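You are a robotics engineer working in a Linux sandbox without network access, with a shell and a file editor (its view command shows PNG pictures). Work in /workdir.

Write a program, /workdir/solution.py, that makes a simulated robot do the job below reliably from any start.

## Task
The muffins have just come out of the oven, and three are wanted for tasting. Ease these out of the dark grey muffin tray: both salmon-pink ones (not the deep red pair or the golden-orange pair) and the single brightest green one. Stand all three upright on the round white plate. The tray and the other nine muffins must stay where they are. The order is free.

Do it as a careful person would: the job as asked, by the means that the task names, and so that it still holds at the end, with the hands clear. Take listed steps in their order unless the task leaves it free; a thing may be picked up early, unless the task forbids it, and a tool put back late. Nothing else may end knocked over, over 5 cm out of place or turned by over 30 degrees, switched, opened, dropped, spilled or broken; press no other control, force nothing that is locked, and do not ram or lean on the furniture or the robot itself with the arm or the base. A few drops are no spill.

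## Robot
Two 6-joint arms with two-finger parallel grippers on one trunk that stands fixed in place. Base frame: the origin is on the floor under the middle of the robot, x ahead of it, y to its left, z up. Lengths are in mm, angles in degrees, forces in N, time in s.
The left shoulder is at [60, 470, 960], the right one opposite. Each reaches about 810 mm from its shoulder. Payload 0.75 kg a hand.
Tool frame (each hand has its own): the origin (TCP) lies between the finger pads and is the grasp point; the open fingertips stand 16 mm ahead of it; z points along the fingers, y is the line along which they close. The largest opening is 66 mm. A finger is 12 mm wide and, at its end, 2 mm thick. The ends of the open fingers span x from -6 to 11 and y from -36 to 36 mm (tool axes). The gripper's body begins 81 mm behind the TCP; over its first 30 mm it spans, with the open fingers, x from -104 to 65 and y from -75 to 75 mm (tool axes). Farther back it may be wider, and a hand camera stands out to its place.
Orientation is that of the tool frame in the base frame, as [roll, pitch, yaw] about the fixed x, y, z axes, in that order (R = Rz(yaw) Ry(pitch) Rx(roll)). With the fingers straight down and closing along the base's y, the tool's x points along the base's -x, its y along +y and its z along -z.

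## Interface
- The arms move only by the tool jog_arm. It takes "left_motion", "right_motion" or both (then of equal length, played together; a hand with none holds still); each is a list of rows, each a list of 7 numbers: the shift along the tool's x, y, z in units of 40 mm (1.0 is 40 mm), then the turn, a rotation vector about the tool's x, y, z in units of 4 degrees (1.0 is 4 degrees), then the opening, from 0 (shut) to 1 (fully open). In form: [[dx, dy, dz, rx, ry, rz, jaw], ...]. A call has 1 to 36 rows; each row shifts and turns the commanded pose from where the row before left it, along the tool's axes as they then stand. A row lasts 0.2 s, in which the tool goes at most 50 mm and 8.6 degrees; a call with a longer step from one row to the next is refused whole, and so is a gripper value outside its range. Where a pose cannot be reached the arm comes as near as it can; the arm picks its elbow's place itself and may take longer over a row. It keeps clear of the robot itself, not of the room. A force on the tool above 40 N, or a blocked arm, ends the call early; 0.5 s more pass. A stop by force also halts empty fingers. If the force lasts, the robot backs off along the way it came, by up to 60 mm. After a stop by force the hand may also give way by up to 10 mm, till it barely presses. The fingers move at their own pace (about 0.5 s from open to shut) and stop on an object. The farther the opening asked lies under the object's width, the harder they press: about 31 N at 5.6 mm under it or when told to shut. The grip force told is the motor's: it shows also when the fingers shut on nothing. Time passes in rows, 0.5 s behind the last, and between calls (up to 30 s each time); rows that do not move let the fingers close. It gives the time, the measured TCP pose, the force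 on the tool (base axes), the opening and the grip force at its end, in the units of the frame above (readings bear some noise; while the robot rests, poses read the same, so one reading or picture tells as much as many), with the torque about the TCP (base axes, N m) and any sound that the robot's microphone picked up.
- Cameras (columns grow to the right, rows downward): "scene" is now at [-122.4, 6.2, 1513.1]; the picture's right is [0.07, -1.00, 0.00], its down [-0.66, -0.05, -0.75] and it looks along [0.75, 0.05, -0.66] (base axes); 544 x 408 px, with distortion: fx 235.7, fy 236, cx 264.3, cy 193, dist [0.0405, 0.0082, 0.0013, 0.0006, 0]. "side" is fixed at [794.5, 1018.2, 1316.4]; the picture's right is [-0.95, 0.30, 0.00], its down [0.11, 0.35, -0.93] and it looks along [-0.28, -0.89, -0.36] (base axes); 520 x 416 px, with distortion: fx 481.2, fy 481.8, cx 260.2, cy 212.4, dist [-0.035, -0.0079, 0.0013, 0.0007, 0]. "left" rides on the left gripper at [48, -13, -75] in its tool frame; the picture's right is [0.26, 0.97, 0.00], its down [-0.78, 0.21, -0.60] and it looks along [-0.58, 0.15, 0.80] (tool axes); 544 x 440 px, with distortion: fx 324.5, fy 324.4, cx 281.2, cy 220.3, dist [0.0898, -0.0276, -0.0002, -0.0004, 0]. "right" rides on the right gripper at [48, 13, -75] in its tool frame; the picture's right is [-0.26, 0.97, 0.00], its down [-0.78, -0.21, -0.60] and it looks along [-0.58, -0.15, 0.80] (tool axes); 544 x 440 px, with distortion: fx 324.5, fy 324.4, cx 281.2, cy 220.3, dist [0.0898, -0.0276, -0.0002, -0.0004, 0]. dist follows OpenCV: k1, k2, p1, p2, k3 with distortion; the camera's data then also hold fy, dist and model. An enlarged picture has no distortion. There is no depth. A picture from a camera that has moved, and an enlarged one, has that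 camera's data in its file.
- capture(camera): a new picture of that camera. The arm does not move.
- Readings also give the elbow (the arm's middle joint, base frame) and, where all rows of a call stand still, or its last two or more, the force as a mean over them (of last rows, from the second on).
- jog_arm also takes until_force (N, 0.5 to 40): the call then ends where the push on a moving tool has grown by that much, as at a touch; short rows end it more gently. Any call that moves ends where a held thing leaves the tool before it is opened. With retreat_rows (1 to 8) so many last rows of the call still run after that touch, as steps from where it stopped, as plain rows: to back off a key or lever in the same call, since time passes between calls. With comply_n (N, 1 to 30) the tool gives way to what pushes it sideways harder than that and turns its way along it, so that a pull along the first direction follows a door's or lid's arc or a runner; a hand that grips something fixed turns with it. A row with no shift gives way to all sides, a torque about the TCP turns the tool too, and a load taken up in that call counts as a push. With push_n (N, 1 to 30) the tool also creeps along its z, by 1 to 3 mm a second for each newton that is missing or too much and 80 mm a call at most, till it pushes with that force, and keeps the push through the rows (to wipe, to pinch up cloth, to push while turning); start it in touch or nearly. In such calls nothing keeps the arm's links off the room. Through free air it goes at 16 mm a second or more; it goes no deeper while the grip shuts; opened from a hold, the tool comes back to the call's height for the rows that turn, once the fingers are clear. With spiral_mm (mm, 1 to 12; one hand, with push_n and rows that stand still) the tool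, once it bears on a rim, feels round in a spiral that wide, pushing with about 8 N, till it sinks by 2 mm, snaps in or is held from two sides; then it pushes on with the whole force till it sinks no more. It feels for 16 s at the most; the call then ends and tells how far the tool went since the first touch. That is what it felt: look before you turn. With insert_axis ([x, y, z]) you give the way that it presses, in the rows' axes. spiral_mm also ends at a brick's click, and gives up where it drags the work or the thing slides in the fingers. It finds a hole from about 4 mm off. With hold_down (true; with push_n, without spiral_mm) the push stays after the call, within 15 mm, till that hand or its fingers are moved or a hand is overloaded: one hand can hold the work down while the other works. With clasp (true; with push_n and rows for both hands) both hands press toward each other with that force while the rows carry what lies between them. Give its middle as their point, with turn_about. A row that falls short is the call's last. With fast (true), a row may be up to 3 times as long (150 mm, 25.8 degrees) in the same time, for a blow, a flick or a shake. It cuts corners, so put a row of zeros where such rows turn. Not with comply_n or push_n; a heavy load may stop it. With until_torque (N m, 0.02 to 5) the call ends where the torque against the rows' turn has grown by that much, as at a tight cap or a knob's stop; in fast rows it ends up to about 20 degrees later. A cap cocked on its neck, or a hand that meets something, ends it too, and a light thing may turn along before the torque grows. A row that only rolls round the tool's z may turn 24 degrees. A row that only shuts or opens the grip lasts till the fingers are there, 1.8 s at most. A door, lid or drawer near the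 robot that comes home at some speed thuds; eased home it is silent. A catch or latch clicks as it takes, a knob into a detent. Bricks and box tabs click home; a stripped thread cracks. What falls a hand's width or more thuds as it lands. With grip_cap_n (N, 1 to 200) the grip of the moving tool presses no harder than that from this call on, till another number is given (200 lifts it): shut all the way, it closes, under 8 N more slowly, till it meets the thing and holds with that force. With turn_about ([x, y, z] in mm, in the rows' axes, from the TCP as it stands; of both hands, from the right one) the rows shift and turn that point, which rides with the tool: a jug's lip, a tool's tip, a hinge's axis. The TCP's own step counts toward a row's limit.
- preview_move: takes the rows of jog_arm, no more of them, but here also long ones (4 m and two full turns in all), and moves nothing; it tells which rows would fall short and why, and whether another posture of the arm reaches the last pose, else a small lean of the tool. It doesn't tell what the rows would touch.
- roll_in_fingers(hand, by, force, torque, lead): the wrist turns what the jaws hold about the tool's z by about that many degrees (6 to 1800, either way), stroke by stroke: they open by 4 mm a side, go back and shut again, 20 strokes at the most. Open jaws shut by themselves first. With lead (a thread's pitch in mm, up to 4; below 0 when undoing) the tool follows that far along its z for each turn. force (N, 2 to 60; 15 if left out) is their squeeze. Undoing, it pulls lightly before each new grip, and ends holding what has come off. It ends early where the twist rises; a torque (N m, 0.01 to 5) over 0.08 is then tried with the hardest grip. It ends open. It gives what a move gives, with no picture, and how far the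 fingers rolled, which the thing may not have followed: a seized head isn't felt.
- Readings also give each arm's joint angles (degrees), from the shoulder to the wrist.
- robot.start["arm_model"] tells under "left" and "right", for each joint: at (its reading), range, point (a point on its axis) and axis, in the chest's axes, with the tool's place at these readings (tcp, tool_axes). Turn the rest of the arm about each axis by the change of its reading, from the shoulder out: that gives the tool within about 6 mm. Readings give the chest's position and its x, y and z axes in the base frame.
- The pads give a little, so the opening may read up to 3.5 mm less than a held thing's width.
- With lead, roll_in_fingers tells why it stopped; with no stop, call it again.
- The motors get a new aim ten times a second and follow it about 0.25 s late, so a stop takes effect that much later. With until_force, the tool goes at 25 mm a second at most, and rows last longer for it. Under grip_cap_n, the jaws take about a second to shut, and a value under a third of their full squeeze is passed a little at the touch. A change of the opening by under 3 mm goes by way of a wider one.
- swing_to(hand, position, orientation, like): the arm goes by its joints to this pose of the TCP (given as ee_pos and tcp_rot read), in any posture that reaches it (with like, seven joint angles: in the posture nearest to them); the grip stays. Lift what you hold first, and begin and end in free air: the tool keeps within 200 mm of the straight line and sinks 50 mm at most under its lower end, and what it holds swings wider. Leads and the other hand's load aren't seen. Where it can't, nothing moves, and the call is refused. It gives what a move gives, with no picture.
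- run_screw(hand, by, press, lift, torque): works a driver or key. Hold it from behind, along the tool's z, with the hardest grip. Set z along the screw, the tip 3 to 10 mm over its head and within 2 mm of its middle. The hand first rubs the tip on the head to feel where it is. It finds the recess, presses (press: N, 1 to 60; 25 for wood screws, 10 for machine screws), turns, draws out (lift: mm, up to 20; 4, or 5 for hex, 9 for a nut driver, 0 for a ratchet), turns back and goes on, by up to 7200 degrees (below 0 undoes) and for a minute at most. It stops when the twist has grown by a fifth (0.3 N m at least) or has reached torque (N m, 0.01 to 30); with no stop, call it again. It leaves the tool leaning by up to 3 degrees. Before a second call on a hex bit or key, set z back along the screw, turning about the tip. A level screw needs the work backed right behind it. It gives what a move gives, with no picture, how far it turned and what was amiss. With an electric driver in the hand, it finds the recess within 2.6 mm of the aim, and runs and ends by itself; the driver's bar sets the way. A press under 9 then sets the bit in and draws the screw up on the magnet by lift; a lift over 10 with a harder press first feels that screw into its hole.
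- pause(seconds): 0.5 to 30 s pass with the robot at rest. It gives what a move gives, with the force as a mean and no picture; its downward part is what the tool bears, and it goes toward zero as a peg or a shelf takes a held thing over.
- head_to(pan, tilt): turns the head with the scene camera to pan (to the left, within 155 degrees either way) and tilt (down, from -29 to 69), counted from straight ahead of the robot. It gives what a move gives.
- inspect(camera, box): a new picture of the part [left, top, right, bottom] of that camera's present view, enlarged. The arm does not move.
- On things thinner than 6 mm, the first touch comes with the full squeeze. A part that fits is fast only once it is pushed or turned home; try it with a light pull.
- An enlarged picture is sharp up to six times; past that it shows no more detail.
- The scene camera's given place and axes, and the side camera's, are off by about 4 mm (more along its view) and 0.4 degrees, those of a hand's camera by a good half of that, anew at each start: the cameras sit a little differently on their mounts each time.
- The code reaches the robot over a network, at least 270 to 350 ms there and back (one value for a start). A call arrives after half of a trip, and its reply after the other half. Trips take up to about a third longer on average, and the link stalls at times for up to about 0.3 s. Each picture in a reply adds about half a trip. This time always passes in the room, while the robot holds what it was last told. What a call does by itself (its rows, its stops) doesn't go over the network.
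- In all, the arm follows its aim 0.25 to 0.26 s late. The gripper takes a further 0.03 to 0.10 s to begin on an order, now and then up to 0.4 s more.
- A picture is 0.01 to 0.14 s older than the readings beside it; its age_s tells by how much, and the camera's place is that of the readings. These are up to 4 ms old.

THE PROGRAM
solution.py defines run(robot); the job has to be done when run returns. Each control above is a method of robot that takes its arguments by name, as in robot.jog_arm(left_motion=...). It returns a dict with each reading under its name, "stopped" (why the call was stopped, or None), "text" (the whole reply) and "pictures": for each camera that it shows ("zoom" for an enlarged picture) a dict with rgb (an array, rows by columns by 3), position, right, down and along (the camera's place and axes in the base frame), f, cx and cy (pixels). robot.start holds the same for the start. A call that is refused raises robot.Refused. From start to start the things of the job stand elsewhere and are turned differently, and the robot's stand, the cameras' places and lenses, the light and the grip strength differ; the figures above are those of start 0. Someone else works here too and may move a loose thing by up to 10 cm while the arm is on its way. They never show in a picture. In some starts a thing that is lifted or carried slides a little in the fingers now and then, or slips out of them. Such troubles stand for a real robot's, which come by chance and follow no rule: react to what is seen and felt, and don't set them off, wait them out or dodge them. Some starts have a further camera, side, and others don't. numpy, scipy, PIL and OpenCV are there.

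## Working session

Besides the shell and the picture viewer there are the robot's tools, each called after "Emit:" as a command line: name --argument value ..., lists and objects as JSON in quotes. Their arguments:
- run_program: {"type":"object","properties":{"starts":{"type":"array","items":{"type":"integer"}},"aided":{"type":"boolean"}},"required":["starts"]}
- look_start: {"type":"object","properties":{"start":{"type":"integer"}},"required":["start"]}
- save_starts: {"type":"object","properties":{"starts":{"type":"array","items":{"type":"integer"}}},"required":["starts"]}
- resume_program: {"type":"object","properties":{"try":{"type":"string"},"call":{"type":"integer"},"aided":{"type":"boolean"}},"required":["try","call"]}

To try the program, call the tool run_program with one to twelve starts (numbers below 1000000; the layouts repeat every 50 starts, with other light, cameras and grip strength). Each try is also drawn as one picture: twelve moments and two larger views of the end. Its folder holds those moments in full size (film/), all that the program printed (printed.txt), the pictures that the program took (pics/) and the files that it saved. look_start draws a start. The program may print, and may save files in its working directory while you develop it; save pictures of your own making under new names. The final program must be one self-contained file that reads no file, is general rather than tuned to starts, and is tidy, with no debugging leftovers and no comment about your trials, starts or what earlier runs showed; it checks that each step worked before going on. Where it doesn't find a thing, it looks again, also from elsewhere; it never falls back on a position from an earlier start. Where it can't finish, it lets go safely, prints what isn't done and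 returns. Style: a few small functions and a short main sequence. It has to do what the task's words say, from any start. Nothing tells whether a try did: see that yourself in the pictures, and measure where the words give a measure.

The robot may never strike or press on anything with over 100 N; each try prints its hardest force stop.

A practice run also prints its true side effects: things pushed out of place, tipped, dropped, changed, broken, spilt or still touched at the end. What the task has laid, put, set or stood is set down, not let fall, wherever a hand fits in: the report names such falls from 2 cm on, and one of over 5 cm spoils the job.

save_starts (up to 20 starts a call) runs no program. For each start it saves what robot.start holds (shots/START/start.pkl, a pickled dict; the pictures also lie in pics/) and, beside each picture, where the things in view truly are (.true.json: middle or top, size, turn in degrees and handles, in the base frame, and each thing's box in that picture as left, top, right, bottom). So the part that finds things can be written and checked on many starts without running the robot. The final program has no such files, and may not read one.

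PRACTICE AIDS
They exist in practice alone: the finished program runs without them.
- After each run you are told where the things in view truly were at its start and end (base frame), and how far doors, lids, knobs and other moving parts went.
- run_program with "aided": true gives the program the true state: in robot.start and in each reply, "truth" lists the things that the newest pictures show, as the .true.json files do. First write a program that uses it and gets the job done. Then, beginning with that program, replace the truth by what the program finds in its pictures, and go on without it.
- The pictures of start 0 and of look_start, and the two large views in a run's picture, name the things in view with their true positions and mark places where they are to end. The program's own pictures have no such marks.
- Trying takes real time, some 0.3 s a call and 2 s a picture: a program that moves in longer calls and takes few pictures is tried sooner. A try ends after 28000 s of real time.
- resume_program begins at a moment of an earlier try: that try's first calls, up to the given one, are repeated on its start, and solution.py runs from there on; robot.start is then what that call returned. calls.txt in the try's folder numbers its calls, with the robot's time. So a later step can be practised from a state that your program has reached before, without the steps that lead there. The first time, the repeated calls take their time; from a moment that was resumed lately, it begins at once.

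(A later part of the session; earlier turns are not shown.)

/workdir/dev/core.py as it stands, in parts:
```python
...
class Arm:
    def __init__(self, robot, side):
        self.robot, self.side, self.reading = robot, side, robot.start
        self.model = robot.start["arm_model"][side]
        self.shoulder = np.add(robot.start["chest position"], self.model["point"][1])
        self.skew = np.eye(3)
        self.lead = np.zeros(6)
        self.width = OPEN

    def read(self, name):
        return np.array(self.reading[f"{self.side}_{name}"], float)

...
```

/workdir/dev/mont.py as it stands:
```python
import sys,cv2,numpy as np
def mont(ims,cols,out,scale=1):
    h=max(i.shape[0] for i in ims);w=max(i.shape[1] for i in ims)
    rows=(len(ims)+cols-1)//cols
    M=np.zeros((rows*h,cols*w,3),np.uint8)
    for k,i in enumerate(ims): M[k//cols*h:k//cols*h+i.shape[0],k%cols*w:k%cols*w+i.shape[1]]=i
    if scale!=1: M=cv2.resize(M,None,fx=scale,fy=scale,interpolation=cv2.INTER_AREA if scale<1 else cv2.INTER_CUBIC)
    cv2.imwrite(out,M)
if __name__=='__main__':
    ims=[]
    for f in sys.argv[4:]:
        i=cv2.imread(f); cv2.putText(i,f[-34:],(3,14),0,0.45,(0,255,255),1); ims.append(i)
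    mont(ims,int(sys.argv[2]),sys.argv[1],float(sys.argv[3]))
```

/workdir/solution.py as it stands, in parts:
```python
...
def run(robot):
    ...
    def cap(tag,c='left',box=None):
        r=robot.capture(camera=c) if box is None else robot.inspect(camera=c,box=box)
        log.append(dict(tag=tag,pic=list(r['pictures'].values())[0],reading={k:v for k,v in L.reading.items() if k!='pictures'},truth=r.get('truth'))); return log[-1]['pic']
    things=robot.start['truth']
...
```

View /workdir/dev/m1.png

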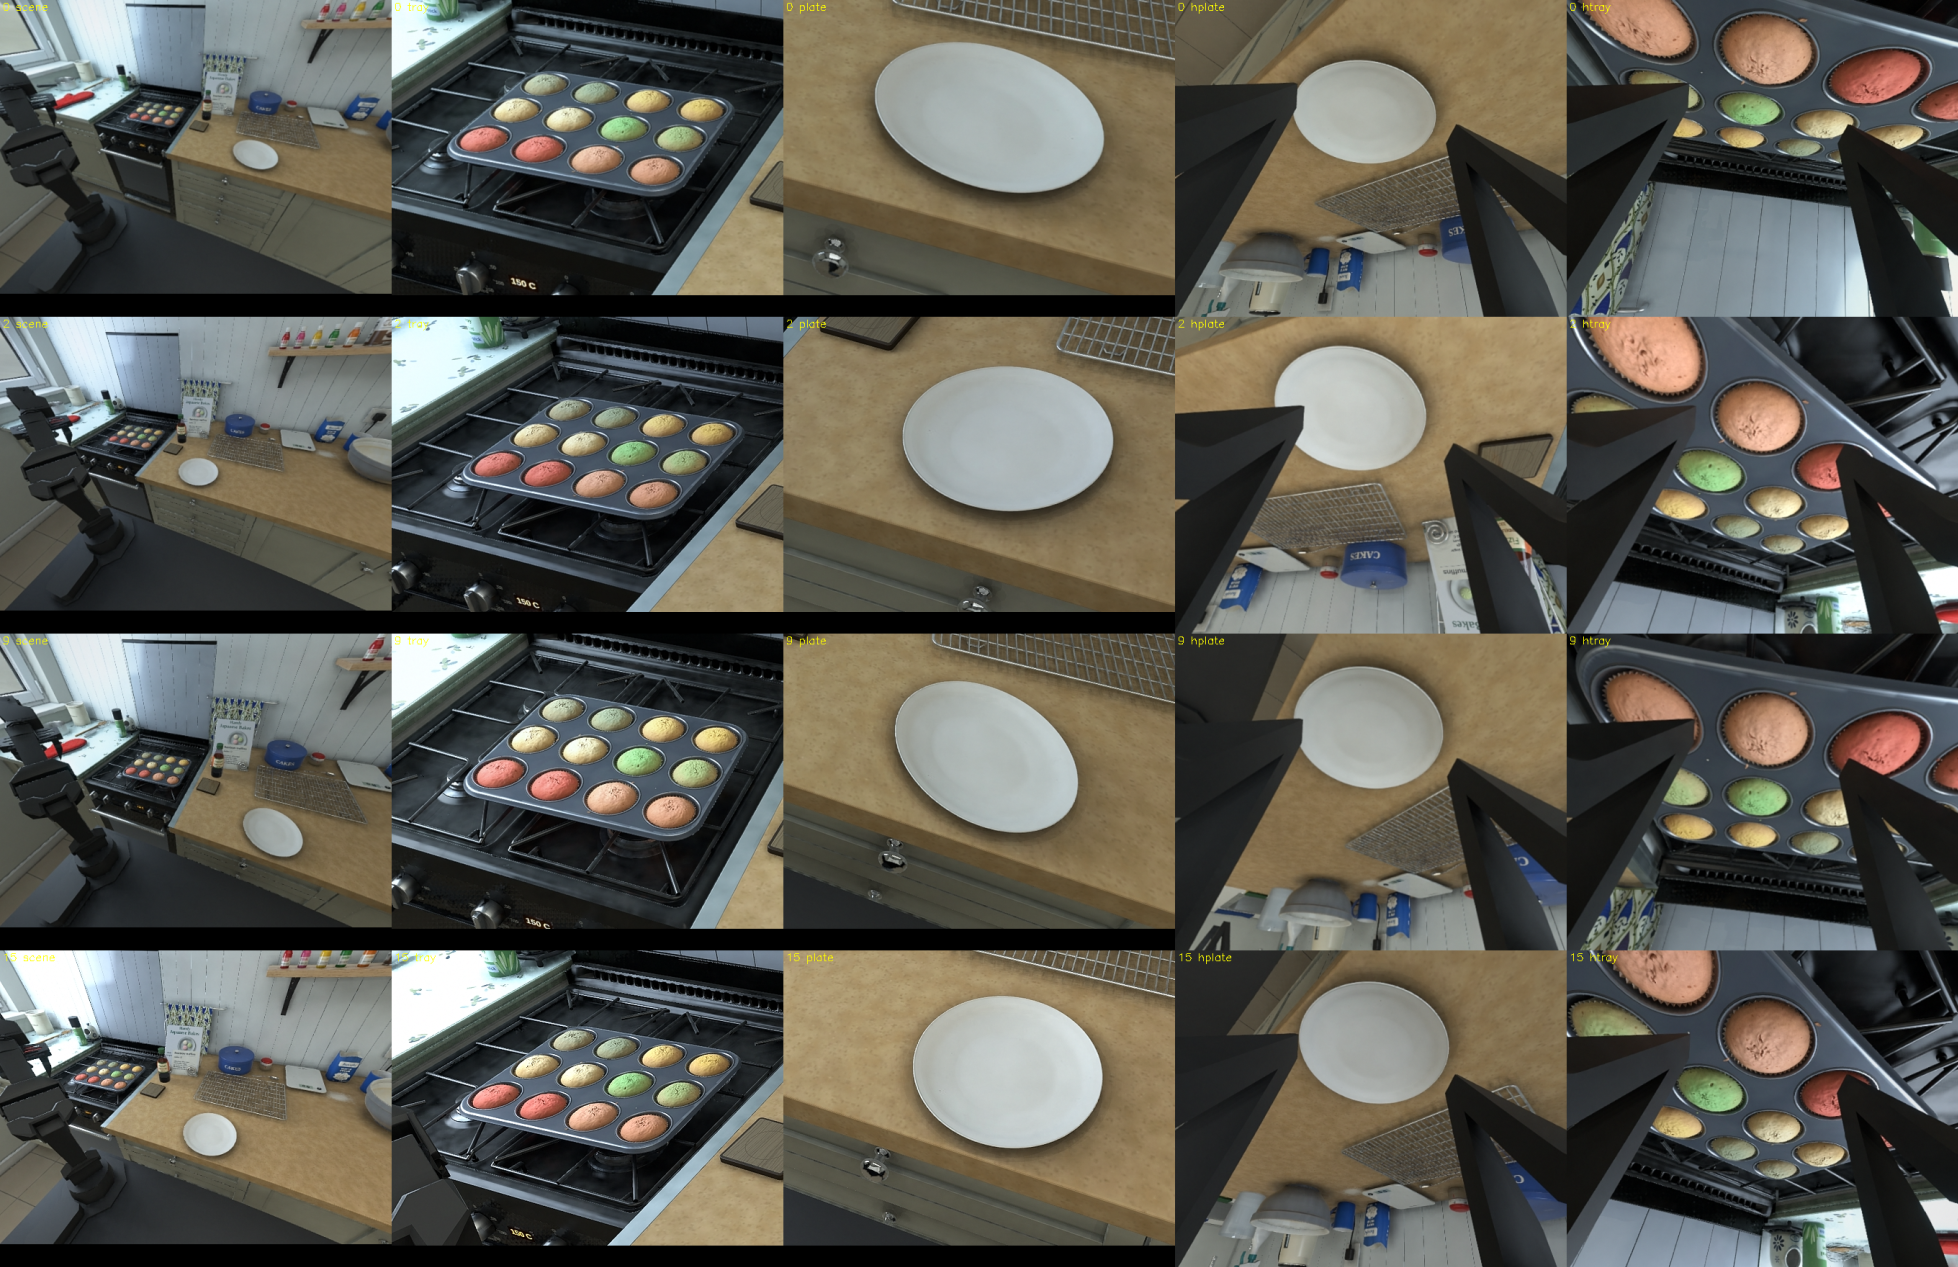

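View /workdir/dev/m2.png

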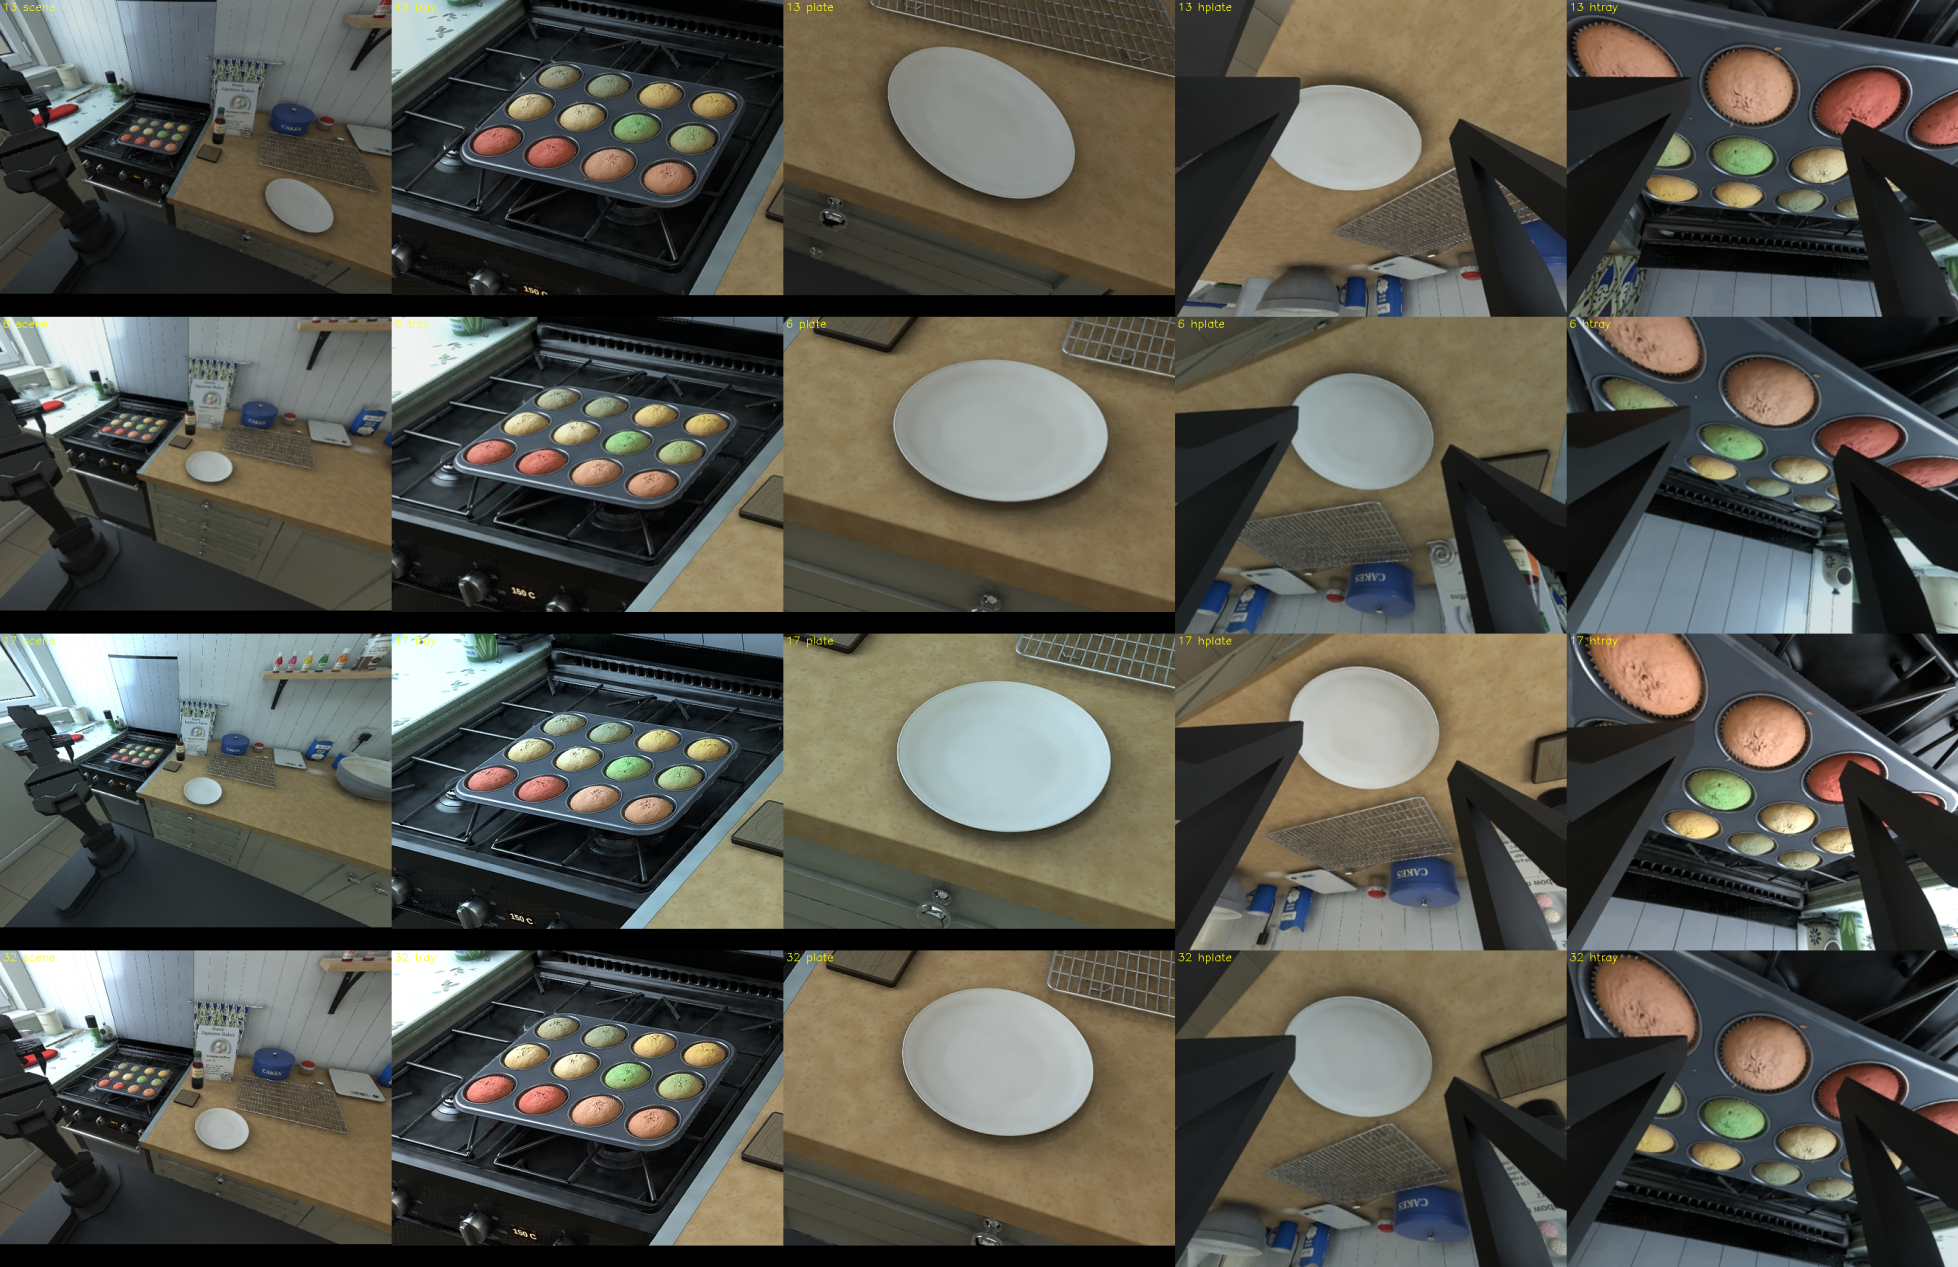

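```bash
cd /workdir && mkdir -p src && cat > src/a_head.py <<'E'
"""Ease both salmon-pink muffins and the brightest green one out of the tray onto the plate.

The head camera finds the tray and the plate and tells the muffins apart. The hand camera then
measures where they lie from the fingers, since the joint readings are a few degrees off.
Lengths are in mm. A muffin's place is the middle of its widest ring, the plate's that of its rim.
"""
import itertools

import cv2
import numpy as np
from scipy import ndimage
from scipy.spatial.transform import Rotation

UP, LEVEL = np.array([0, 0, 1.0]), np.array([1.0, 1, 0])

# The hand, in tool axes: the point between the fingertips and the outline of an open finger.
OPEN = 66.0
TIP = np.array([3.2, 0, 15.7])
FINGER_END = np.array([(7.9, 35.5, 15.7), (7.9, 32.9, 15.7), (-1.6, 32.9, 15.7), (-1.6, 35.5, 15.7)])
FINGER_ROOT = np.array([(14.4, 46.1, -13), (14.4, 35.3, -13), (-11.2, 35.3, -13), (-11.2, 46.1, -13)])
JOINTS = [0, 1, 3, 4, 5, 6]
HAND_LENGTH, WRIST_REACH = 216, 588

# The things: radius and height of the domed top, and how far the foot lies under it.
WORKTOP = 940
MUFFIN, MUFFIN_FOOT = (30.0, 11.0), 25
PLATE, PLATE_DEPTH = (99.7, 1.0), 13
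CUPS = 83.5 * np.array([(row - 1, column - 1.5, 0) for row in range(3) for column in range(4)])


def unit(v):
    return v / np.linalg.norm(v, axis=-1, keepdims=True)


def turn(vector):
    return Rotation.from_rotvec(vector).as_matrix()


def turn_between(a, b):
    return Rotation.from_matrix(b @ a.T).as_rotvec()


def ring(count):
    angles = np.arange(count) * 2 * np.pi / count
    return np.c_[np.cos(angles), np.sin(angles), np.zeros(count)]


def sample(image, pixels):
    return ndimage.map_coordinates(image, [pixels[..., 1], pixels[..., 0]], order=1, mode="nearest")


E
cat > src/b_vis.py <<'E'
class View:
    """A picture with its camera."""

    def __init__(self, picture):
        self.eye = np.array(picture["position"], float)
        self.axes = Rotation.from_matrix(np.c_[picture["right"], picture["down"], picture["along"]]).as_matrix()
        self.focal = np.array([picture["f"], picture.get("fy", picture["f"])])
        self.middle, self.dist = np.array([picture["cx"], picture["cy"]]), picture.get("dist", (0, 0))
        self.rgb = cv2.GaussianBlur(picture["rgb"].astype(np.float32), (0, 0), 0.8)
        self.cake = np.maximum(self.rgb[..., :2].max(2) - 0.6 * self.rgb[..., 2], 0)
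        self.white = self.rgb.min(2)
        self.hidden = np.pad(np.zeros_like(self.white[2:-2, 2:-2]), 2, constant_values=1)

    def lens(self, local):
        flat = local[..., :2] / np.maximum(local[..., 2:], 1)
        r2 = np.minimum((flat ** 2).sum(-1, keepdims=True), 2.5)
        return flat * (1 + self.dist[0] * r2 + self.dist[1] * r2 ** 2) * self.focal + self.middle

    def pixels(self, points):
        return self.lens((points - self.eye) @ self.axes)

    def colours(self, centres):
        """Median colour of each muffin's top; nan where it is hidden."""
        pixels = self.pixels(centres[:, None] + np.vstack([8 * ring(12) + 10 * UP, 17 * ring(24) + 8 * UP]))
        rgb = np.stack([sample(self.rgb[..., k], pixels) for k in range(3)], -1)
        seen = sample(self.hidden, pixels) == 0
        return np.array([np.median(c[s], 0) if s.mean() > 0.5 else np.full(3, np.nan) for c, s in zip(rgb, seen)])


def hue(rgb):
    red, green, blue = np.moveaxis(rgb, -1, 0)
    return np.degrees(np.arctan2(np.sqrt(3) * (green - blue), 2 * red - green - blue))


def search(view, shade, centres, radius, span, yaws=(0,), leans=(0,), cell=4):
    """Shift and turn a level pattern of bright discs to where it shows best, for several leans of the camera."""
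    middle, steps = centres.mean(0), np.arange(-span, span + 1, cell)
    grid = middle + np.stack(np.meshgrid(steps, steps, [0], indexing="ij"), -1)[:, :, 0]

    def beside(image, offset):
        return np.roll(image, -np.round(offset[:2] / cell).astype(int), (0, 1))

    found = []
    for lean in itertools.product(leans, leans, [0]):
        axes = turn(np.radians(lean)) @ view.axes
        pixels = view.lens((grid - view.eye) @ axes)
        flat = np.where(sample(view.hidden, pixels) > 0, np.nan, np.log(sample(shade, pixels) + 10))
        edges = [beside(flat, (radius - 11) * way) - beside(flat, (radius + 11) * way) for way in ring(24)]
        discs = np.nan_to_num(np.clip(edges, -0.5, 0.5) * 2 - 0.4).mean(0)
        for yaw in yaws:
            offsets = (centres - middle) @ turn(np.radians(yaw) * UP).T
            score = sum(beside(discs, offset) for offset in offsets)
            best = np.unravel_index(score.argmax(), score.shape)
            found.append((score[best], grid[best], yaw, axes, grid[best] + offsets))
    return max(found, key=lambda item: item[0])


def outline(eye, radius, height, count):
    """Points on the silhouette of a dome that stands at the origin."""
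    stretch = np.array([1, 1, radius / height])
    sight, part = unit(eye * stretch), radius / np.linalg.norm(eye * stretch)
    across = unit(np.cross(sight, UP))
    points = part * sight + np.sqrt(1 - part ** 2) * ring(count) @ [across, np.cross(sight, across), sight]
    points[:, 2] = np.maximum(points[:, 2], 0)
    return radius * unit(points) / stretch


def edge_misses(view, shade, points, reach):
    """How far the picture's edges lie outside an outline, how that changes with each point, and which count."""
    pixels = view.pixels(points)
    along = unit(np.roll(pixels, -1, 0) - np.roll(pixels, 1, 0))
    out = np.c_[-along[:, 1], along[:, 0]][:, None]
    scale = view.focal[0] / np.linalg.norm(points.mean(0) - view.eye)
    offsets = np.linspace(-1, 1, 41) * max(reach * scale, 3)
    probes = pixels[:, None] + offsets[:, None] * out
    fall = sample(shade, probes - 1.5 * out) - sample(shade, probes + 1.5 * out)
    seen = sample(view.hidden, probes).max(1) == 0
    clear = seen & (fall.max(1) > 6) & (fall.argmax(1) % 40 > 0)
    slope = ((view.pixels(points[:, None] + 0.01 * np.eye(3)) - pixels[:, None]) * out).sum(-1) / 0.01
    noise = max(0.7, 0.4 * scale)
    return np.where(clear, offsets[fall.argmax(1)] / noise, 1e3)[seen], slope[seen] / noise, seen


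def fit(view, shade, centres, shape, slack):
    """Match domes to the picture's edges by moving the camera; slack is its leeway in place and turn.

    Gives the camera's shift and turn, each dome's own offset, and which of its visible edge points fit."""
    count, eye, axes = len(centres), view.eye, view.axes
    stiffness = 1 / np.r_[slack, np.tile([0.25, 0.25, 0.4 if count > 1 else 0.01], count)] ** 2
    state = np.zeros(6 + 3 * count)
    for reach in (10, 7, 5, 3, 2):
        rows, misses = [], []
        for i, own in enumerate(state[6:].reshape(-1, 3)):
            centre = centres[i] + own * LEVEL
            rim = outline(view.eye - centre, shape[0] + own[2], shape[1], int(1.4 * shape[0]))
            miss, slope, seen = edge_misses(view, shade, centre + rim, reach)
            row = np.zeros((len(miss), len(state)))
            row[:, :6] = -np.c_[slope, np.cross(centre + rim[seen] - view.eye, slope)]
            row[:, 6 + 3 * i:9 + 3 * i] = np.c_[slope[:, :2], (slope * rim[seen] * LEVEL).sum(1) / shape[0]]
            rows.append(row)
            misses.append(miss)
        a, b, change = np.vstack(rows), np.concatenate(misses), 0 * state
        for tolerance in (8, 4, 2, 1.5, 1.5, 1.5):
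            weighted = a.T / (1 + ((a @ change - b) / tolerance) ** 2)
            change = np.linalg.solve(weighted @ a + np.diag(stiffness), weighted @ b - stiffness * state)
        state += change
        view.eye, view.axes = eye + state[:3], turn(state[3:6]) @ axes
    return state[:3], turn(state[3:6]), state[6:].reshape(-1, 3), [abs(miss) < 2 for miss in misses]


E
cat > dev/t2.py <<'E'
import pickle,sys,time
exec(open('src/a_head.py').read()+open('src/b_vis.py').read())
np.set_printoptions(precision=1,suppress=True,linewidth=200,floatmode='fixed',sign=' ')
for s in (0,2,9,15,13,6,17,32):
    log={l['tag']:l for l in pickle.load(open(f'runs/009_start{s}/log.pkl','rb'))}
    T=log['scene']['truth']
    g=[np.array(t['centre']) for t in T if t['name']=='bright green muffin'][0]
    P=[np.array(t['top']) for t in T if t['name']=='plate'][0]
    v=View(log['scene']['pic']); t0=time.time()
    sc,mid,yaw,_,C=search(v,v.cake,CUPS+[600,200,WORKTOP+3],30,900,range(-90,90,3))
    sp,pm,_,_,_=search(v,v.white,np.array([[600,200,WORKTOP+19.]]),100,900)
    print(s,'tray',round(sc,2),yaw,(C[5]-g)[:2],'plate',round(sp,2),pm-P,round(time.time()-t0,2))
    C[:,2]=938
    v=View(log['tray']['pic']); e0=v.eye
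    d,Q,own,ok=fit(v,v.cake,C,MUFFIN,[30,30,30,1e-4,1e-4,.1]); col=v.colours(C)
    C=(C-v.eye)@Q+e0
    print('  zoom',(C[5]-g*LEVEL),np.concatenate(ok).mean().round(2),'hue',hue(col),'r',own[:,2].mean().round(2))
    v=View(log['plate']['pic']); d,Q,own,ok=fit(v,v.white,pm[None],PLATE,[30,30,30,1e-4,1e-4,1e-4]); pm=pm-d
    print('  plate',pm-P,np.concatenate(ok).mean().round(2))
E
python3 dev/t2.py
```

```text
0 tray 7.02 3 [  9.2  18.3] plate 0.6 [  4.0   5.0  13.0] 0.17
  zoom [ -9.8   4.1 949.2] 0.95 hue [  20.2   21.2    5.3    5.2   91.2  114.3   63.4   51.7   48.7   49.6  109.3   92.1] r -0.22
  plate [-5.9  5.1 22.2] 1.0
2 tray 7.15 3 [ -6.8 -15.7] plate 0.6 [-1.0 -4.0 13.0] 0.14
  zoom [  6.6  -7.3 930.5] 0.97 hue [  19.0   19.3    4.5    3.7   88.9  113.7   57.6   46.7   47.2   47.4  110.0   94.5] r -0.13
  plate [-1.6 -9.0 15.7] 1.0
9 tray 7.2 0 [-1.0 -1.8] plate 0.6 [-4.0 -6.0 13.0] 0.13
  zoom [  3.1  -6.8 938.2] 0.96 hue [  19.8   22.2    5.4    5.8   88.7  111.7   63.1   54.9   49.5   52.3  102.9   77.0] r -0.17
  plate [-0.2 -4.3 13.1] 1.0
15 tray 7.2 3 [ -2.8 -13.7] plate 0.6 [  0.0 -12.0  13.0] 0.13
  zoom [  5.2  -7.1 932.5] 0.93 hue [  20.3   19.9    4.7    4.9   86.6  113.2   53.1   48.8   46.2   47.9  105.6   82.2] r -0.24
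  plate [-1.3 -8.7 16.6] 1.0
13 tray 7.2 3 [-2.8 -1.7] plate 0.6 [-5.0 -4.0 13.0] 0.14
  zoom [  1.5  -3.0 935.9] 0.98 hue [  20.5   20.7    6.0    5.7   84.9  110.7   53.9   47.3   46.0   47.4   95.7   73.3] r -0.07
  plate [-1.2 -2.5 17.7] 1.0
6 tray 7.06 3 [ 15.2  14.3] plate 0.58 [ 17.0   1.0  13.0] 0.12
  zoom [ -2.1  -3.9 950.3] 0.93 hue [  20.9   21.8    6.4    6.7   86.8  110.4   57.2   48.4   47.6   49.0  102.1   83.3] r -0.29
  plate [-0.4 -0.8 21.7] 1.0
17 tray 7.12 3 [-2.8  0.3] plate 0.56 [ 5.0 -2.0 13.0] 0.12
  zoom [ -4.4  -2.8 937.8] 0.95 hue [  24.0   26.1    4.6    2.7  106.1  126.4   83.3   70.0   55.9   57.5  139.0  126.7] r -0.3
  plate [-7.2 -3.4 17.2] 1.0
32 tray 7.2 3 [  9.2  10.3] plate 0.6 [ 17.0   3.0  13.0] 0.12
  zoom [   4.5    6.0  940.2] 0.95 hue [  20.4   21.2    5.0    5.7   82.5  107.8   53.5   47.0   45.2   45.4   88.9   78.6] r -0.17
  plate [  5.0   5.8  18.6] 1.0
```

```bash
cd /workdir && sed -i 's/(99.7, 1.0), 13/(100.0, 1.0), 13/' src/a_head.py && cat > src/c_arm.py <<'E'
class Trouble(Exception):
    """A step did not work."""


class Arm:
    """One arm, moved by its fingertips, with its camera."""

    def __init__(self, robot, side):
        self.robot, self.side, self.reading = robot, side, robot.start
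        self.model = robot.start["arm_model"][side]
        self.shoulder = np.add(robot.start["chest position"], self.model["point"][1])
        self.skew = np.eye(3)  # how the hand is truly turned from its reading
        self.lead = np.zeros(6)  # how far each joint's command lies ahead of the joint
        self.width = OPEN
        view, (tip, axes) = View(robot.start["pictures"][side]), self.pose()
        self.camera, self.camera_axes = TIP + (view.eye - tip) @ axes, axes.T @ view.axes

    def read(self, name):
        return np.array(self.reading[f"{self.side}_{name}"], float)

    def pose(self):
        axes = Rotation.from_euler("xyz", self.read("tcp_rot"), degrees=True).as_matrix() @ self.skew
        return self.read("ee_pos") + axes @ TIP, axes

    def outward(self, point):
        return unit((point - self.shoulder) * LEVEL)

    def facing(self, point, tilt):
        """Tool axes with the fingers down, leaning by tilt degrees away from the shoulder."""
        x, y, _ = self.outward(point)
        return Rotation.from_euler("ZY", [np.arctan2(y, x), np.radians(180 - tilt)]).as_matrix()

    def tilt_for(self, *points):
        """The least lean of the fingers at which all the points are in reach."""
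        for tilt in range(10, 60):
            wrists = [point - HAND_LENGTH * self.facing(point, tilt)[:, 2] for point in points]
            if np.linalg.norm(wrists - self.shoulder, axis=1).max() < WRIST_REACH:
                return tilt
        raise Trouble("out of reach")

    def forward(self, angles):
        """TCP, tool axes and Jacobian at these joint angles."""
        rot, shift, axes, points = np.eye(3), np.array(self.reading["chest position"], float), [], []
        for j, angle in zip(JOINTS, angles):
            axes.append(rot @ self.model["axis"][j])
            points.append(rot @ self.model["point"][j] + shift)
            step = turn(axes[-1] * np.radians(angle - self.model["at"][j]))
            rot, shift = step @ rot, step @ (shift - points[-1]) + points[-1]
        tool = rot @ Rotation.from_matrix(np.transpose(self.model["tool_axes"])).as_matrix()
        tcp = rot @ self.model["tcp"] + shift
        return tcp, tool, np.hstack([np.cross(axes, tcp - points), 200 * np.array(axes)]).T

    def inverse(self, tcp, tool, angles):
        for _ in range(8):
            place, axes, jacobian = self.forward(angles)
            miss = np.r_[tcp - place, 200 * turn_between(axes, tool)]
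            angles = angles + np.degrees(np.linalg.solve(jacobian.T @ jacobian + 25 * np.eye(6), jacobian.T @ miss))
        return angles

    def play(self, tcp):
        """By how many degrees, either way, a command must lead each joint to overcome its friction."""
        reach = np.linalg.norm((tcp - self.shoulder) * LEVEL)
        return -np.array([0.12, 0.0033 * reach, 0.7, 0.05, 0.2, 0.15]), np.array([0.12, 0.2, 0.2, 0.05, 0.2, 0.15])

    def move(self, tip, axes=None, width=None, step=25):
        """Take the fingertips along a straight line, step mm a row."""
        here, now = self.pose()
        axes = now if axes is None else axes
        self.width = self.width if width is None else width
        angles = self.read("joint angles")[JOINTS]
        tcp, tool, _ = self.forward(angles)
        shift, swing = tip - here - (axes - now) @ TIP, turn_between(now, axes)
        count = int(max(np.linalg.norm(shift) / step, np.linalg.norm(swing) / 0.1)) + 1
        aim, rows = self.forward(angles + self.lead), []
        for part in np.linspace(0, 1, count + 1)[1:]:
            ahead = self.inverse(tcp + part * shift, turn(part * swing) @ tool, angles)
            self.lead = np.clip(self.lead + 12 * (ahead - angles), *self.play(tcp + part * shift))
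            angles, last, aim = ahead, aim, self.forward(ahead + self.lead)
            row = np.r_[(aim[0] - last[0]) @ last[1] / 40, np.degrees(turn_between(last[1], aim[1]) @ last[1]) / 4]
            split = int(max(np.linalg.norm(row[:3]) / 1.2, np.linalg.norm(row[3:]) / 2.1)) + 1
            rows += [[*(row / split).tolist(), self.width / OPEN]] * split
        for first in range(0, len(rows), 36):
            self.reading = self.robot.jog_arm(**{f"{self.side}_motion": rows[first:first + 36]})
            if self.reading["stopped"]:
                self.lead = np.zeros(6)
                raise Trouble(f"the arm was stopped: {self.reading['stopped']}")
        self.lead = np.clip(angles + self.lead - self.read("joint angles")[JOINTS], *self.play(self.read("ee_pos")))

    def go(self, tip, tilt=0, **how):
        self.move(tip, self.facing(tip, max(tilt, self.tilt_for(tip))), **how)

    def grip(self, width):
        self.width = width
        self.reading = self.robot.jog_arm(**{f"{self.side}_motion": [[0, 0, 0, 0, 0, 0, width / OPEN]] * 3})

    def park(self):
        """Fold the arm and swing it aside, out of the head camera's way."""
        self.go(self.shoulder + 260 * self.outward(self.pose()[0]) + 190 * UP)
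        self.go(self.shoulder + [260, 0, 190])
        self.go(self.shoulder + [130, np.copysign(225, self.shoulder[1]), 190])

    def look(self):
        view = View(self.robot.capture(camera=self.side)["pictures"][self.side])
        tip, axes = self.pose()
        view.eye, view.axes = tip + axes @ (self.camera - TIP), axes @ self.camera_axes
        finger = np.linspace(FINGER_END, FINGER_END + 2.7 * (FINGER_ROOT - FINGER_END), 4).reshape(-1, 3)
        finger[:, 1] -= (OPEN - self.read("width")) / 2
        for side in (-1, 1):
            view.hide(view.lens((finger * [1, side, 1] - self.camera) @ self.camera_axes))
        return view

    def calibrate(self):
        """Find where the camera sits on the hand, from the open fingers' edges against a bright ground."""
        view, points, outs = self.look(), [], []
        for side, ends in itertools.product((-1, 1), ((FINGER_ROOT[0], FINGER_END[0]), FINGER_END[1:3],
                                                      (FINGER_END[2], FINGER_ROOT[2]))):
            points.append(np.linspace(*ends, 16)[2:-2] * [1, side, 1])
            along = unit(np.gradient(view.lens((points[-1] - self.camera) @ self.camera_axes), axis=0))
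            outs.append(side * np.c_[-along[:, 1], along[:, 0]])
        points, outs, grey = np.vstack(points), np.vstack(outs), view.rgb.mean(2) + 10
        for span, gap in ((8, 2.5), (1.2, 1)):
            shifts = np.array(list(itertools.product(np.linspace(-span, span, 21), repeat=3))) * [1, 1, 1.6]
            places = self.camera + shifts @ self.camera_axes.T
            pixels = view.lens((points - places[:, None]) @ self.camera_axes)
            near, far = ([sample(grey, pixels + way * outs) for way in (reach, -reach)] for reach in (gap, 5))
            self.camera = places[np.clip((near[0] - near[1]) / (far[0] + far[1]), -0.6, 0.6).mean(1).argmax()]

    def adopt(self, view):
        """Take over a fitted view's turn; gives the shift of the things that its place implies."""
        self.skew = self.skew @ self.pose()[1].T @ view.axes @ self.camera_axes.T
        tip, axes = self.pose()
        return tip + axes @ (self.camera - TIP) - view.eye


E
python3 - <<'E'
s=open('/workdir/src/b_vis.py').read()
s=s.replace('''    def colours(self, centres):''','''    def hide(self, pixels):
        hull = cv2.convexHull(np.clip(pixels, -5000, 5000).round().astype(np.int32))
        cv2.fillConvexPoly(self.hidden, hull, 1)
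        cv2.polylines(self.hidden, [hull], True, 1, 6)

    def colours(self, centres):''')
open('/workdir/src/b_vis.py','w').write(s)
E
cat > src/d_job.py <<'E'
GRIP = 49
SPOTS = [(16, -38), (16, 38), (-40, 0)]


def close_up(robot, view, centre, radius):
    pixels = view.pixels(centre + radius * ring(16))
    box = np.clip([pixels.min(0), pixels.max(0)], 0, view.white.shape[::-1])
    return View(robot.inspect(camera="scene", box=box.ravel().astype(int).tolist())["pictures"]["zoom"])


def spot_from_head(robot, shade, pattern, shape, yaws):
    for pan, tilt in ((20, 38), (45, 38), (-10, 45), (-40, 38), (20, 55)):
        robot.head_to(pan=pan, tilt=tilt)
        view = View(robot.capture(camera="scene")["pictures"]["scene"])
        score, middle, _, _, centres = search(view, getattr(view, shade), pattern + [600, 0, WORKTOP], shape[0], 1100, yaws)
        if score > 0.3 * len(pattern):
            view = close_up(robot, view, middle, 220)
            eye = view.eye
            _, swing, _, good = fit(view, getattr(view, shade), centres, shape, [20, 20, 20, 1e-4, 1e-4, 0.1])
            if np.concatenate(good).mean() > 0.6:
                return (centres - view.eye) @ swing + eye, view.colours(centres)
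    raise Trouble("not found")


def sight_tray(arm, cups, hues, index, wide):
    view = arm.look()
    if wide:
        _, _, _, view.axes, cups = search(view, view.cake, cups + 3 * UP, MUFFIN[0], 330, (-6, -3, 0, 3, 6), (-6, -3, 0, 3, 6))
        cups = cups - 3 * UP
    _, _, own, good = fit(view, view.cake, cups, MUFFIN, [20, 20, 20, 0.1, 0.1, 0.1])
    cups = cups + arm.adopt(view)
    note('tray', cups[index], own[index], 'good', [int(g.sum()) for g in good], round(np.concatenate(good).mean(),2), 'hue', hue(view.colours(cups - arm.adopt(view))) - hues)
    return cups, cups[index] + own[index] * LEVEL


def sight_plate(arm, plate, wide, others=()):
    view = arm.look()
    for centre in others:
        view.hide(view.pixels(centre + np.vstack([36 * ring(16) + 8 * UP, 20 * ring(16) + 17 * UP, 28 * ring(16) - 28 * UP])))
    if wide:
        _, plate, _, view.axes, _ = search(view, view.white, plate[None], PLATE[0], 260, (0,), (-4, 0, 4))
    _, _, _, good = fit(view, view.white, plate[None], PLATE, [20, 20, 20, 0.05, 0.05, 0.001])
    plate = plate + arm.adopt(view)
    note('plate', plate, good[0].sum(), len(good[0]))
    return plate


def main(robot):
    arm, other = Arm(robot, "left"), Arm(robot, "right")
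    other.park()
    arm.park()
    cups, colours = spot_from_head(robot, "cake", CUPS, MUFFIN, range(-90, 90, 3))
    plate = spot_from_head(robot, "white", np.array([20 * UP]), PLATE, (0,))[0][0]
    pinks = sorted(np.argsort(hue(colours))[2:4], key=lambda i: np.linalg.norm(cups[i] - plate))
    green = np.argmax(colours[:, 1] - colours[:, ::2].max(1))
    hues = hue(colours)
    note('survey', cups[green], plate, pinks, green)
    arm.go(arm.shoulder + [280, 0, 170])
    arm.go(plate - 140 * arm.outward(plate) + 140 * UP)
    c0 = arm.camera
    arm.calibrate()
    note('cam', arm.camera - c0)
    plate = sight_plate(arm, plate, True)
    left, served = list(range(12)), []
    for index, spot in zip([*pinks, green], SPOTS):
        muffin = cups[index]
        out = arm.outward(plate)
        offset = spot[0] * out + spot[1] * np.cross(UP, out) + (MUFFIN_FOOT - PLATE_DEPTH) * UP
        tilt = max(arm.tilt_for(muffin + 30 * UP), arm.tilt_for(plate + offset + 20 * UP) - 5)
        note('MUFFIN', index, 'tilt', tilt)
        corner = cups[np.linalg.norm(cups - plate, axis=1).argmin()]
        arm.go(corner - 60 * arm.outward(corner) + 110 * UP)
        arm.go(muffin - 60 * arm.outward(muffin) + 80 * UP)
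        axes = arm.facing(muffin, tilt)
        slant = axes[:, 2] / axes[2, 2]
        for height in (30, 15, 9, 4, None):
            moved, muffin = sight_tray(arm, cups[left], hues[left], left.index(index), height == 30)
            cups = cups + (moved - cups[left]).mean(0)
            cups[left] = moved
            note('   off', (arm.pose()[0] - muffin) @ arm.facing(muffin, 0) * [-1, 1, -1], np.degrees(turn_between(axes, arm.pose()[1])))
            if height:
                arm.move(muffin + height * slant, axes, step=10)
        side(muffin)
        arm.move(muffin - 8 * slant, axes, width=58, step=3)
        arm.grip(GRIP)
        hold = arm.pose()[0] - muffin
        note('   hold', hold @ arm.facing(muffin, 0) * [-1, 1, -1])
        hold = hold @ arm.pose()[1]
        arm.look(); side(muffin)
        arm.move(arm.pose()[0] + 35 * UP, step=6)
        arm.go(muffin + 65 * UP, tilt, step=10)
        left.remove(index)
        arm.look(); side(muffin + 30 * UP)
        arm.go(corner + 65 * UP, tilt)
        arm.go(plate - 70 * out + 55 * UP, tilt)
        tip, axes = arm.pose()
        plate = sight_plate(arm, plate, True, [tip - axes @ hold] + [plate + o for o in served])
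        axes = arm.facing(plate + offset, max(tilt, arm.tilt_for(plate + offset + 20 * UP)))
        arm.move(plate + offset + axes @ hold + 25 * UP, axes, step=15)
        tip, now = arm.pose()
        plate = sight_plate(arm, plate, False, [tip - now @ hold] + [plate + o for o in served])
        arm.move(plate + offset + axes @ hold - 2 * UP, axes, step=5)
        tip, now = arm.pose()
        sight_plate(arm, plate, False, [tip - now @ hold] + [plate + o for o in served])
        side(plate + offset)
        arm.grip(OPEN)
        arm.move(arm.pose()[0] - 20 * axes[:, 2] + 20 * UP, step=8)
        arm.go(plate - 140 * out + 140 * UP)
        served.append(offset)
        plate = sight_plate(arm, plate, True, [plate + o for o in served])
        side(plate)
    arm.park()
    spot_from_head(robot, "white", np.array([20 * UP]), PLATE, (0,))


E
cat > src/z_dev.py <<'E'


# ---- development wrapper
import pickle, traceback
np.set_printoptions(precision=1, suppress=True, linewidth=220, floatmode='fixed', sign=' ', legacy='1.25')
_D = dict(log=[], lines=[], n=0, robot=None, truth={})
def note(*a):
    _D['lines'].append(' '.join(str(x) for x in a))
def side(p, half=50):
    robot = _D['robot']
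    if 'side' in robot.start['pictures']:
        u, v = View(robot.start['pictures']['side']).pixels(p)
        try: robot.inspect(camera='side', box=[int(u - half), int(v - .8 * half), int(u + half), int(v + .8 * half)])
        except robot.Refused as e: note('side refused', e)
class _Spy:
    def __init__(s, r): s.r = r; s.start = r.start; s.Refused = r.Refused; s.last = {k: v for k, v in r.start.items() if k != 'pictures'}
    def __getattr__(s, n):
        def call(**k):
            x = getattr(s.r, n)(**k)
            if 'left_ee_pos' in x: s.last = {k: v for k, v in x.items() if k != 'pictures'}
            if n in ('capture', 'inspect'):
                _D['log'].append(dict(cam=k['camera'], pic=list(x['pictures'].values())[0], truth=x.get('truth'), reading=s.last))
                t = ''
                for th in x.get('truth') or []:
                    if th['name'] in ('pink muffin', 'bright green muffin'): t += f" {th['name'][:1]}{th.get('centre')}^{th.get('top_z')}"
                    if th['name'] == 'plate': t += f" plate{th.get('top')}"
                note(f"  [{len(_D['log']) - 1}] {n} {k['camera']}", t)
            return x
        return call
_move, _grip, _fit, _look = Arm.move, Arm.grip, fit, Arm.look
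def _state(a):
    return ('F', a.read('contact_force'), 'w', a.read('width'), 'g', a.read('grip_force'), 'skew', np.degrees(Rotation.from_matrix(a.skew).as_rotvec()), 't', a.reading['time_s'], a.reading['stopped'] or '', *[l for l in a.reading['text'].split('\n') if 'reach' in l or 'sound' in l or 'heard' in l])
def _m(a, tip, *x, **k):
    try: _move(a, tip, *x, **k)
    finally: note('  move', a.side[0], np.array(tip, float), 'err', a.pose()[0] - tip, *_state(a))
def _g(a, *x, **k):
    _grip(a, *x, **k); note('  grip', a.pose()[0], *_state(a))
def _l(a, *x, **k):
    v = _look(a, *x, **k); _D['log'][-1].update(eye=v.eye, axes=v.axes, hidden=v.hidden > 0, pose=a.pose()); return v
def fit(view, shade, centres, shape, *x, **k):
    r = _fit(view, shade, centres, shape, *x, **k)
    _D['log'][-1].update(fit=dict(eye=view.eye, axes=view.axes, centres=centres, own=r[2], shape=shape, hidden=view.hidden > 0))
    return r
Arm.move, Arm.grip, Arm.look = _m, _g, _l
_run = main if 'main' in globals() else run
def run(robot):
    _D.update(log=[], lines=[], robot=_Spy(robot))
    try: _run(_D['robot'])
    except Exception: note(traceback.format_exc()); print(traceback.format_exc()[-400:])
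    open('notes.txt', 'w').write('\n'.join(_D['lines']) + '\n')
    pickle.dump(_D['log'], open('log.pkl', 'wb'))
E
cat > dev/show.py <<'E'
import pickle,sys
sys.path.insert(0,'dev')
from mont import mont
exec(open('src/a_head.py').read()+open('src/b_vis.py').read())
def draw(l,tag):
    im=l['pic']['rgb'][...,::-1].copy()
    if 'fit' in l:
        f=l['fit']; v=View(l['pic']); v.eye,v.axes=f['eye'],f['axes']
        for c,o in zip(f['centres'],f['own']):
            c=c+o*LEVEL; uv=v.pixels(c+outline(v.eye-c,f['shape'][0]+o[2],f['shape'][1],int(f['shape'][0])))
            for p in np.clip(uv,-9999,9999): cv2.circle(im,tuple((p*16).astype(int).tolist()),20,(255,0,255),-1,cv2.LINE_AA,4)
        cv2.drawContours(im,cv2.findContours(f['hidden'].astype(np.uint8),cv2.RETR_LIST,cv2.CHAIN_APPROX_NONE)[0],-1,(0,160,255),1)
    k=min(544/im.shape[1],440/im.shape[0]); im=cv2.resize(im,None,fx=k,fy=k)
    cv2.putText(im,tag,(3,20),0,0.7,(0,255,255),2); return im
if __name__=='__main__':
    ims=[]
    for a in sys.argv[3:]:
        d,_,sel=a.partition(':'); log=pickle.load(open(f'runs/{d}/log.pkl','rb')); idx=[]
        for p in (sel.split(',') if sel else [f'0..{len(log)-1}']):
            idx+=list(range(int(p.split('..')[0]),int(p.split('..')[-1])+1))
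        ims+=[draw(log[i],f"{d[9:]}:{i%len(log)}") for i in idx if i<len(log)]
    mont(ims,int(sys.argv[1]),'dev/m1.png',float(sys.argv[2]))
E
cat src/[a-d]_*.py src/z_dev.py > solution.py && python3 -c "import solution"
```

```text
(no output)
```

Emit:
run_program --starts '[7,0]' --aided true

```text
start 7: the program ran to its end; ended at 282 s after 152 calls; force stops 1, the hardest at 40 N; side effects: none; picture: runs/010_start7/film.png
truly, at the start (base frame, mm): pink muffin middle [580.0, 505.0, 930.0]; plate top [441.0, 132.0, 946.0], turned -89.0 degrees; pink muffin middle [578.0, 587.0, 932.0]; bright green muffin middle [661.0, 590.0, 932.0]; wooden coaster middle [594.0, 316.0, 944.0], turned -94.0 degrees; cooker front right knob middle [427.0, 475.0, 825.0], turned to 0.0 degrees (shut 0.0, open 160.0); side plate middle [441.0, 132.0, 950.0], turned -89.0 degrees; lid middle [698.0, 301.0, 1118.0], turned -70.0 degrees; soda bottle middle [698.0, 301.0, 1031.0], turned -70.0 degrees; large burner cap middle [590.0, 557.0, 901.0], turned -90.0 degrees; large burner crown middle [590.0, 557.0, 892.0], turned -90.0 degrees; cooker back right knob middle [427.0, 565.0, 825.0], turned to 0.0 degrees (shut 0.0, open 160.0); pale green muffin middle [664.0, 507.0, 932.0]; red muffin middle [575.0, 671.0, 932.0]; muffin tin middle [659.0, 632.0, 925.0], turned -88.0 degrees; pan support middle [705.0, 564.0, 895.0], turned -90.0 degrees
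truly, at the end (base frame, mm): pink muffin middle [584.0, 503.0, 931.0]; plate top [441.0, 132.0, 946.0], turned -89.0 degrees; pink muffin middle [461.0, 164.0, 964.0]; bright green muffin middle [662.0, 589.0, 932.0]
truly, parts that move: cooker front right knob turns from 0 (shut) to 160 (open) degrees: 0 at the start, 0 to 0 on the way, 0 at the end; cooker back right knob turns from 0 (shut) to 160 (open) degrees: 0 at the start, 0 to 0 on the way, 0 at the end; cooker oven dial turns from 0 (shut) to 260 (open) degrees: 0 at the start, 0 to 0 on the way, 0 at the end; cooker back left knob turns from 0 (shut) to 160 (open) degrees: 0 at the start, 0 to 0 on the way, 0 at the end; top drawer slides from 0 (shut) to 615 (open) mm: 0 at the start, 0 to 0 on the way, 0 at the end; second drawer slides from 0 (shut) to 615 (open) mm: 0 at the start, 0 to 0 on the way, 0 at the end; cooker front left knob turns from 0 (shut) to 160 (open) degrees: 0 at the start, 0 to 0 on the way, 0 at the end
tion.py", line 449, in _m
    try: _move(a, tip, *x, **k)
         ~~~~~^^^^^^^^^^^^^^^^^
  File "solution.py", line 252, in move
    raise Trouble(f"the arm was stopped: {self.reading['stopped']}")
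<run_path>.Trouble: the arm was stopped: stopped in row 8 (left hand): the force on the tool passed its limit at 40 N (the readings are from after the stop); the commanded pose is now the measured one

start 0: the program ran to its end; ended at 64 s after 39 calls; force stops 0; side effects: muffin is still touched; picture: runs/010_start0/film.png
truly, at the start (base frame, mm): pink muffin middle [680.0, 455.0, 930.0]; plate top [544.0, -57.0, 946.0], turned 167.0 degrees; pink muffin middle [678.0, 537.0, 932.0]; bright green muffin middle [761.0, 540.0, 932.0]; side plate middle [544.0, -57.0, 950.0], turned 167.0 degrees
truly, at the end (base frame, mm): pink muffin middle [497.0, 7.0, 1009.0]; plate top [544.0, -57.0, 946.0], turned 167.0 degrees; pink muffin middle [679.0, 536.0, 932.0]; bright green muffin middle [762.0, 540.0, 932.0]; side plate middle [544.0, -57.0, 950.0], turned 167.0 degrees; top drawer middle [730.0, 48.0, 803.0], slid to 0.0 (shut 0.0, open 615.0); wooden coaster middle [694.0, 266.0, 944.0], turned -94.0 degrees; cooling rack middle [820.0, -150.0, 949.0], turned -90.0 degrees; soda bottle middle [798.0, 251.0, 1031.0], turned -70.0 degrees; lid middle [798.0, 251.0, 1118.0], turned -70.0 degrees; second drawer middle [730.0, 48.0, 653.0], slid to 0.0 (shut 0.0, open 615.0)
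truly, parts that move: cooker back right knob turns from 0 (shut) to 160 (open) degrees: 0 at the start, 0 to 0 on the way, 0 at the end; cooker front right knob turns from 0 (shut) to 160 (open) degrees: 0 at the start, 0 to 0 on the way, 0 at the end; cooker oven dial turns from 0 (shut) to 260 (open) degrees: 0 at the start, 0 to 0 on the way, 0 at the end; top drawer slides from 0 (shut) to 615 (open) mm: 0 at the start, 0 to 0 on the way, 0 at the end; second drawer slides from 0 (shut) to 615 (open) mm: 0 at the start, 0 to 0 on the way, 0 at the end
, line 463, in run
    try: _run(_D['robot'])
         ~~~~^^^^^^^^^^^^^
  File "solution.py", line 398, in main
    axes = arm.facing(plate + offset, max(tilt, arm.tilt_for(plate + offset + 20 * UP)))
                                                ~~~~~~~~~~~~^^^^^^^^^^^^^^^^^^^^^^^^^^
  File "solution.py", line 205, in tilt_for
    raise Trouble("out of reach")
<run_path>.Trouble: out of reach
```

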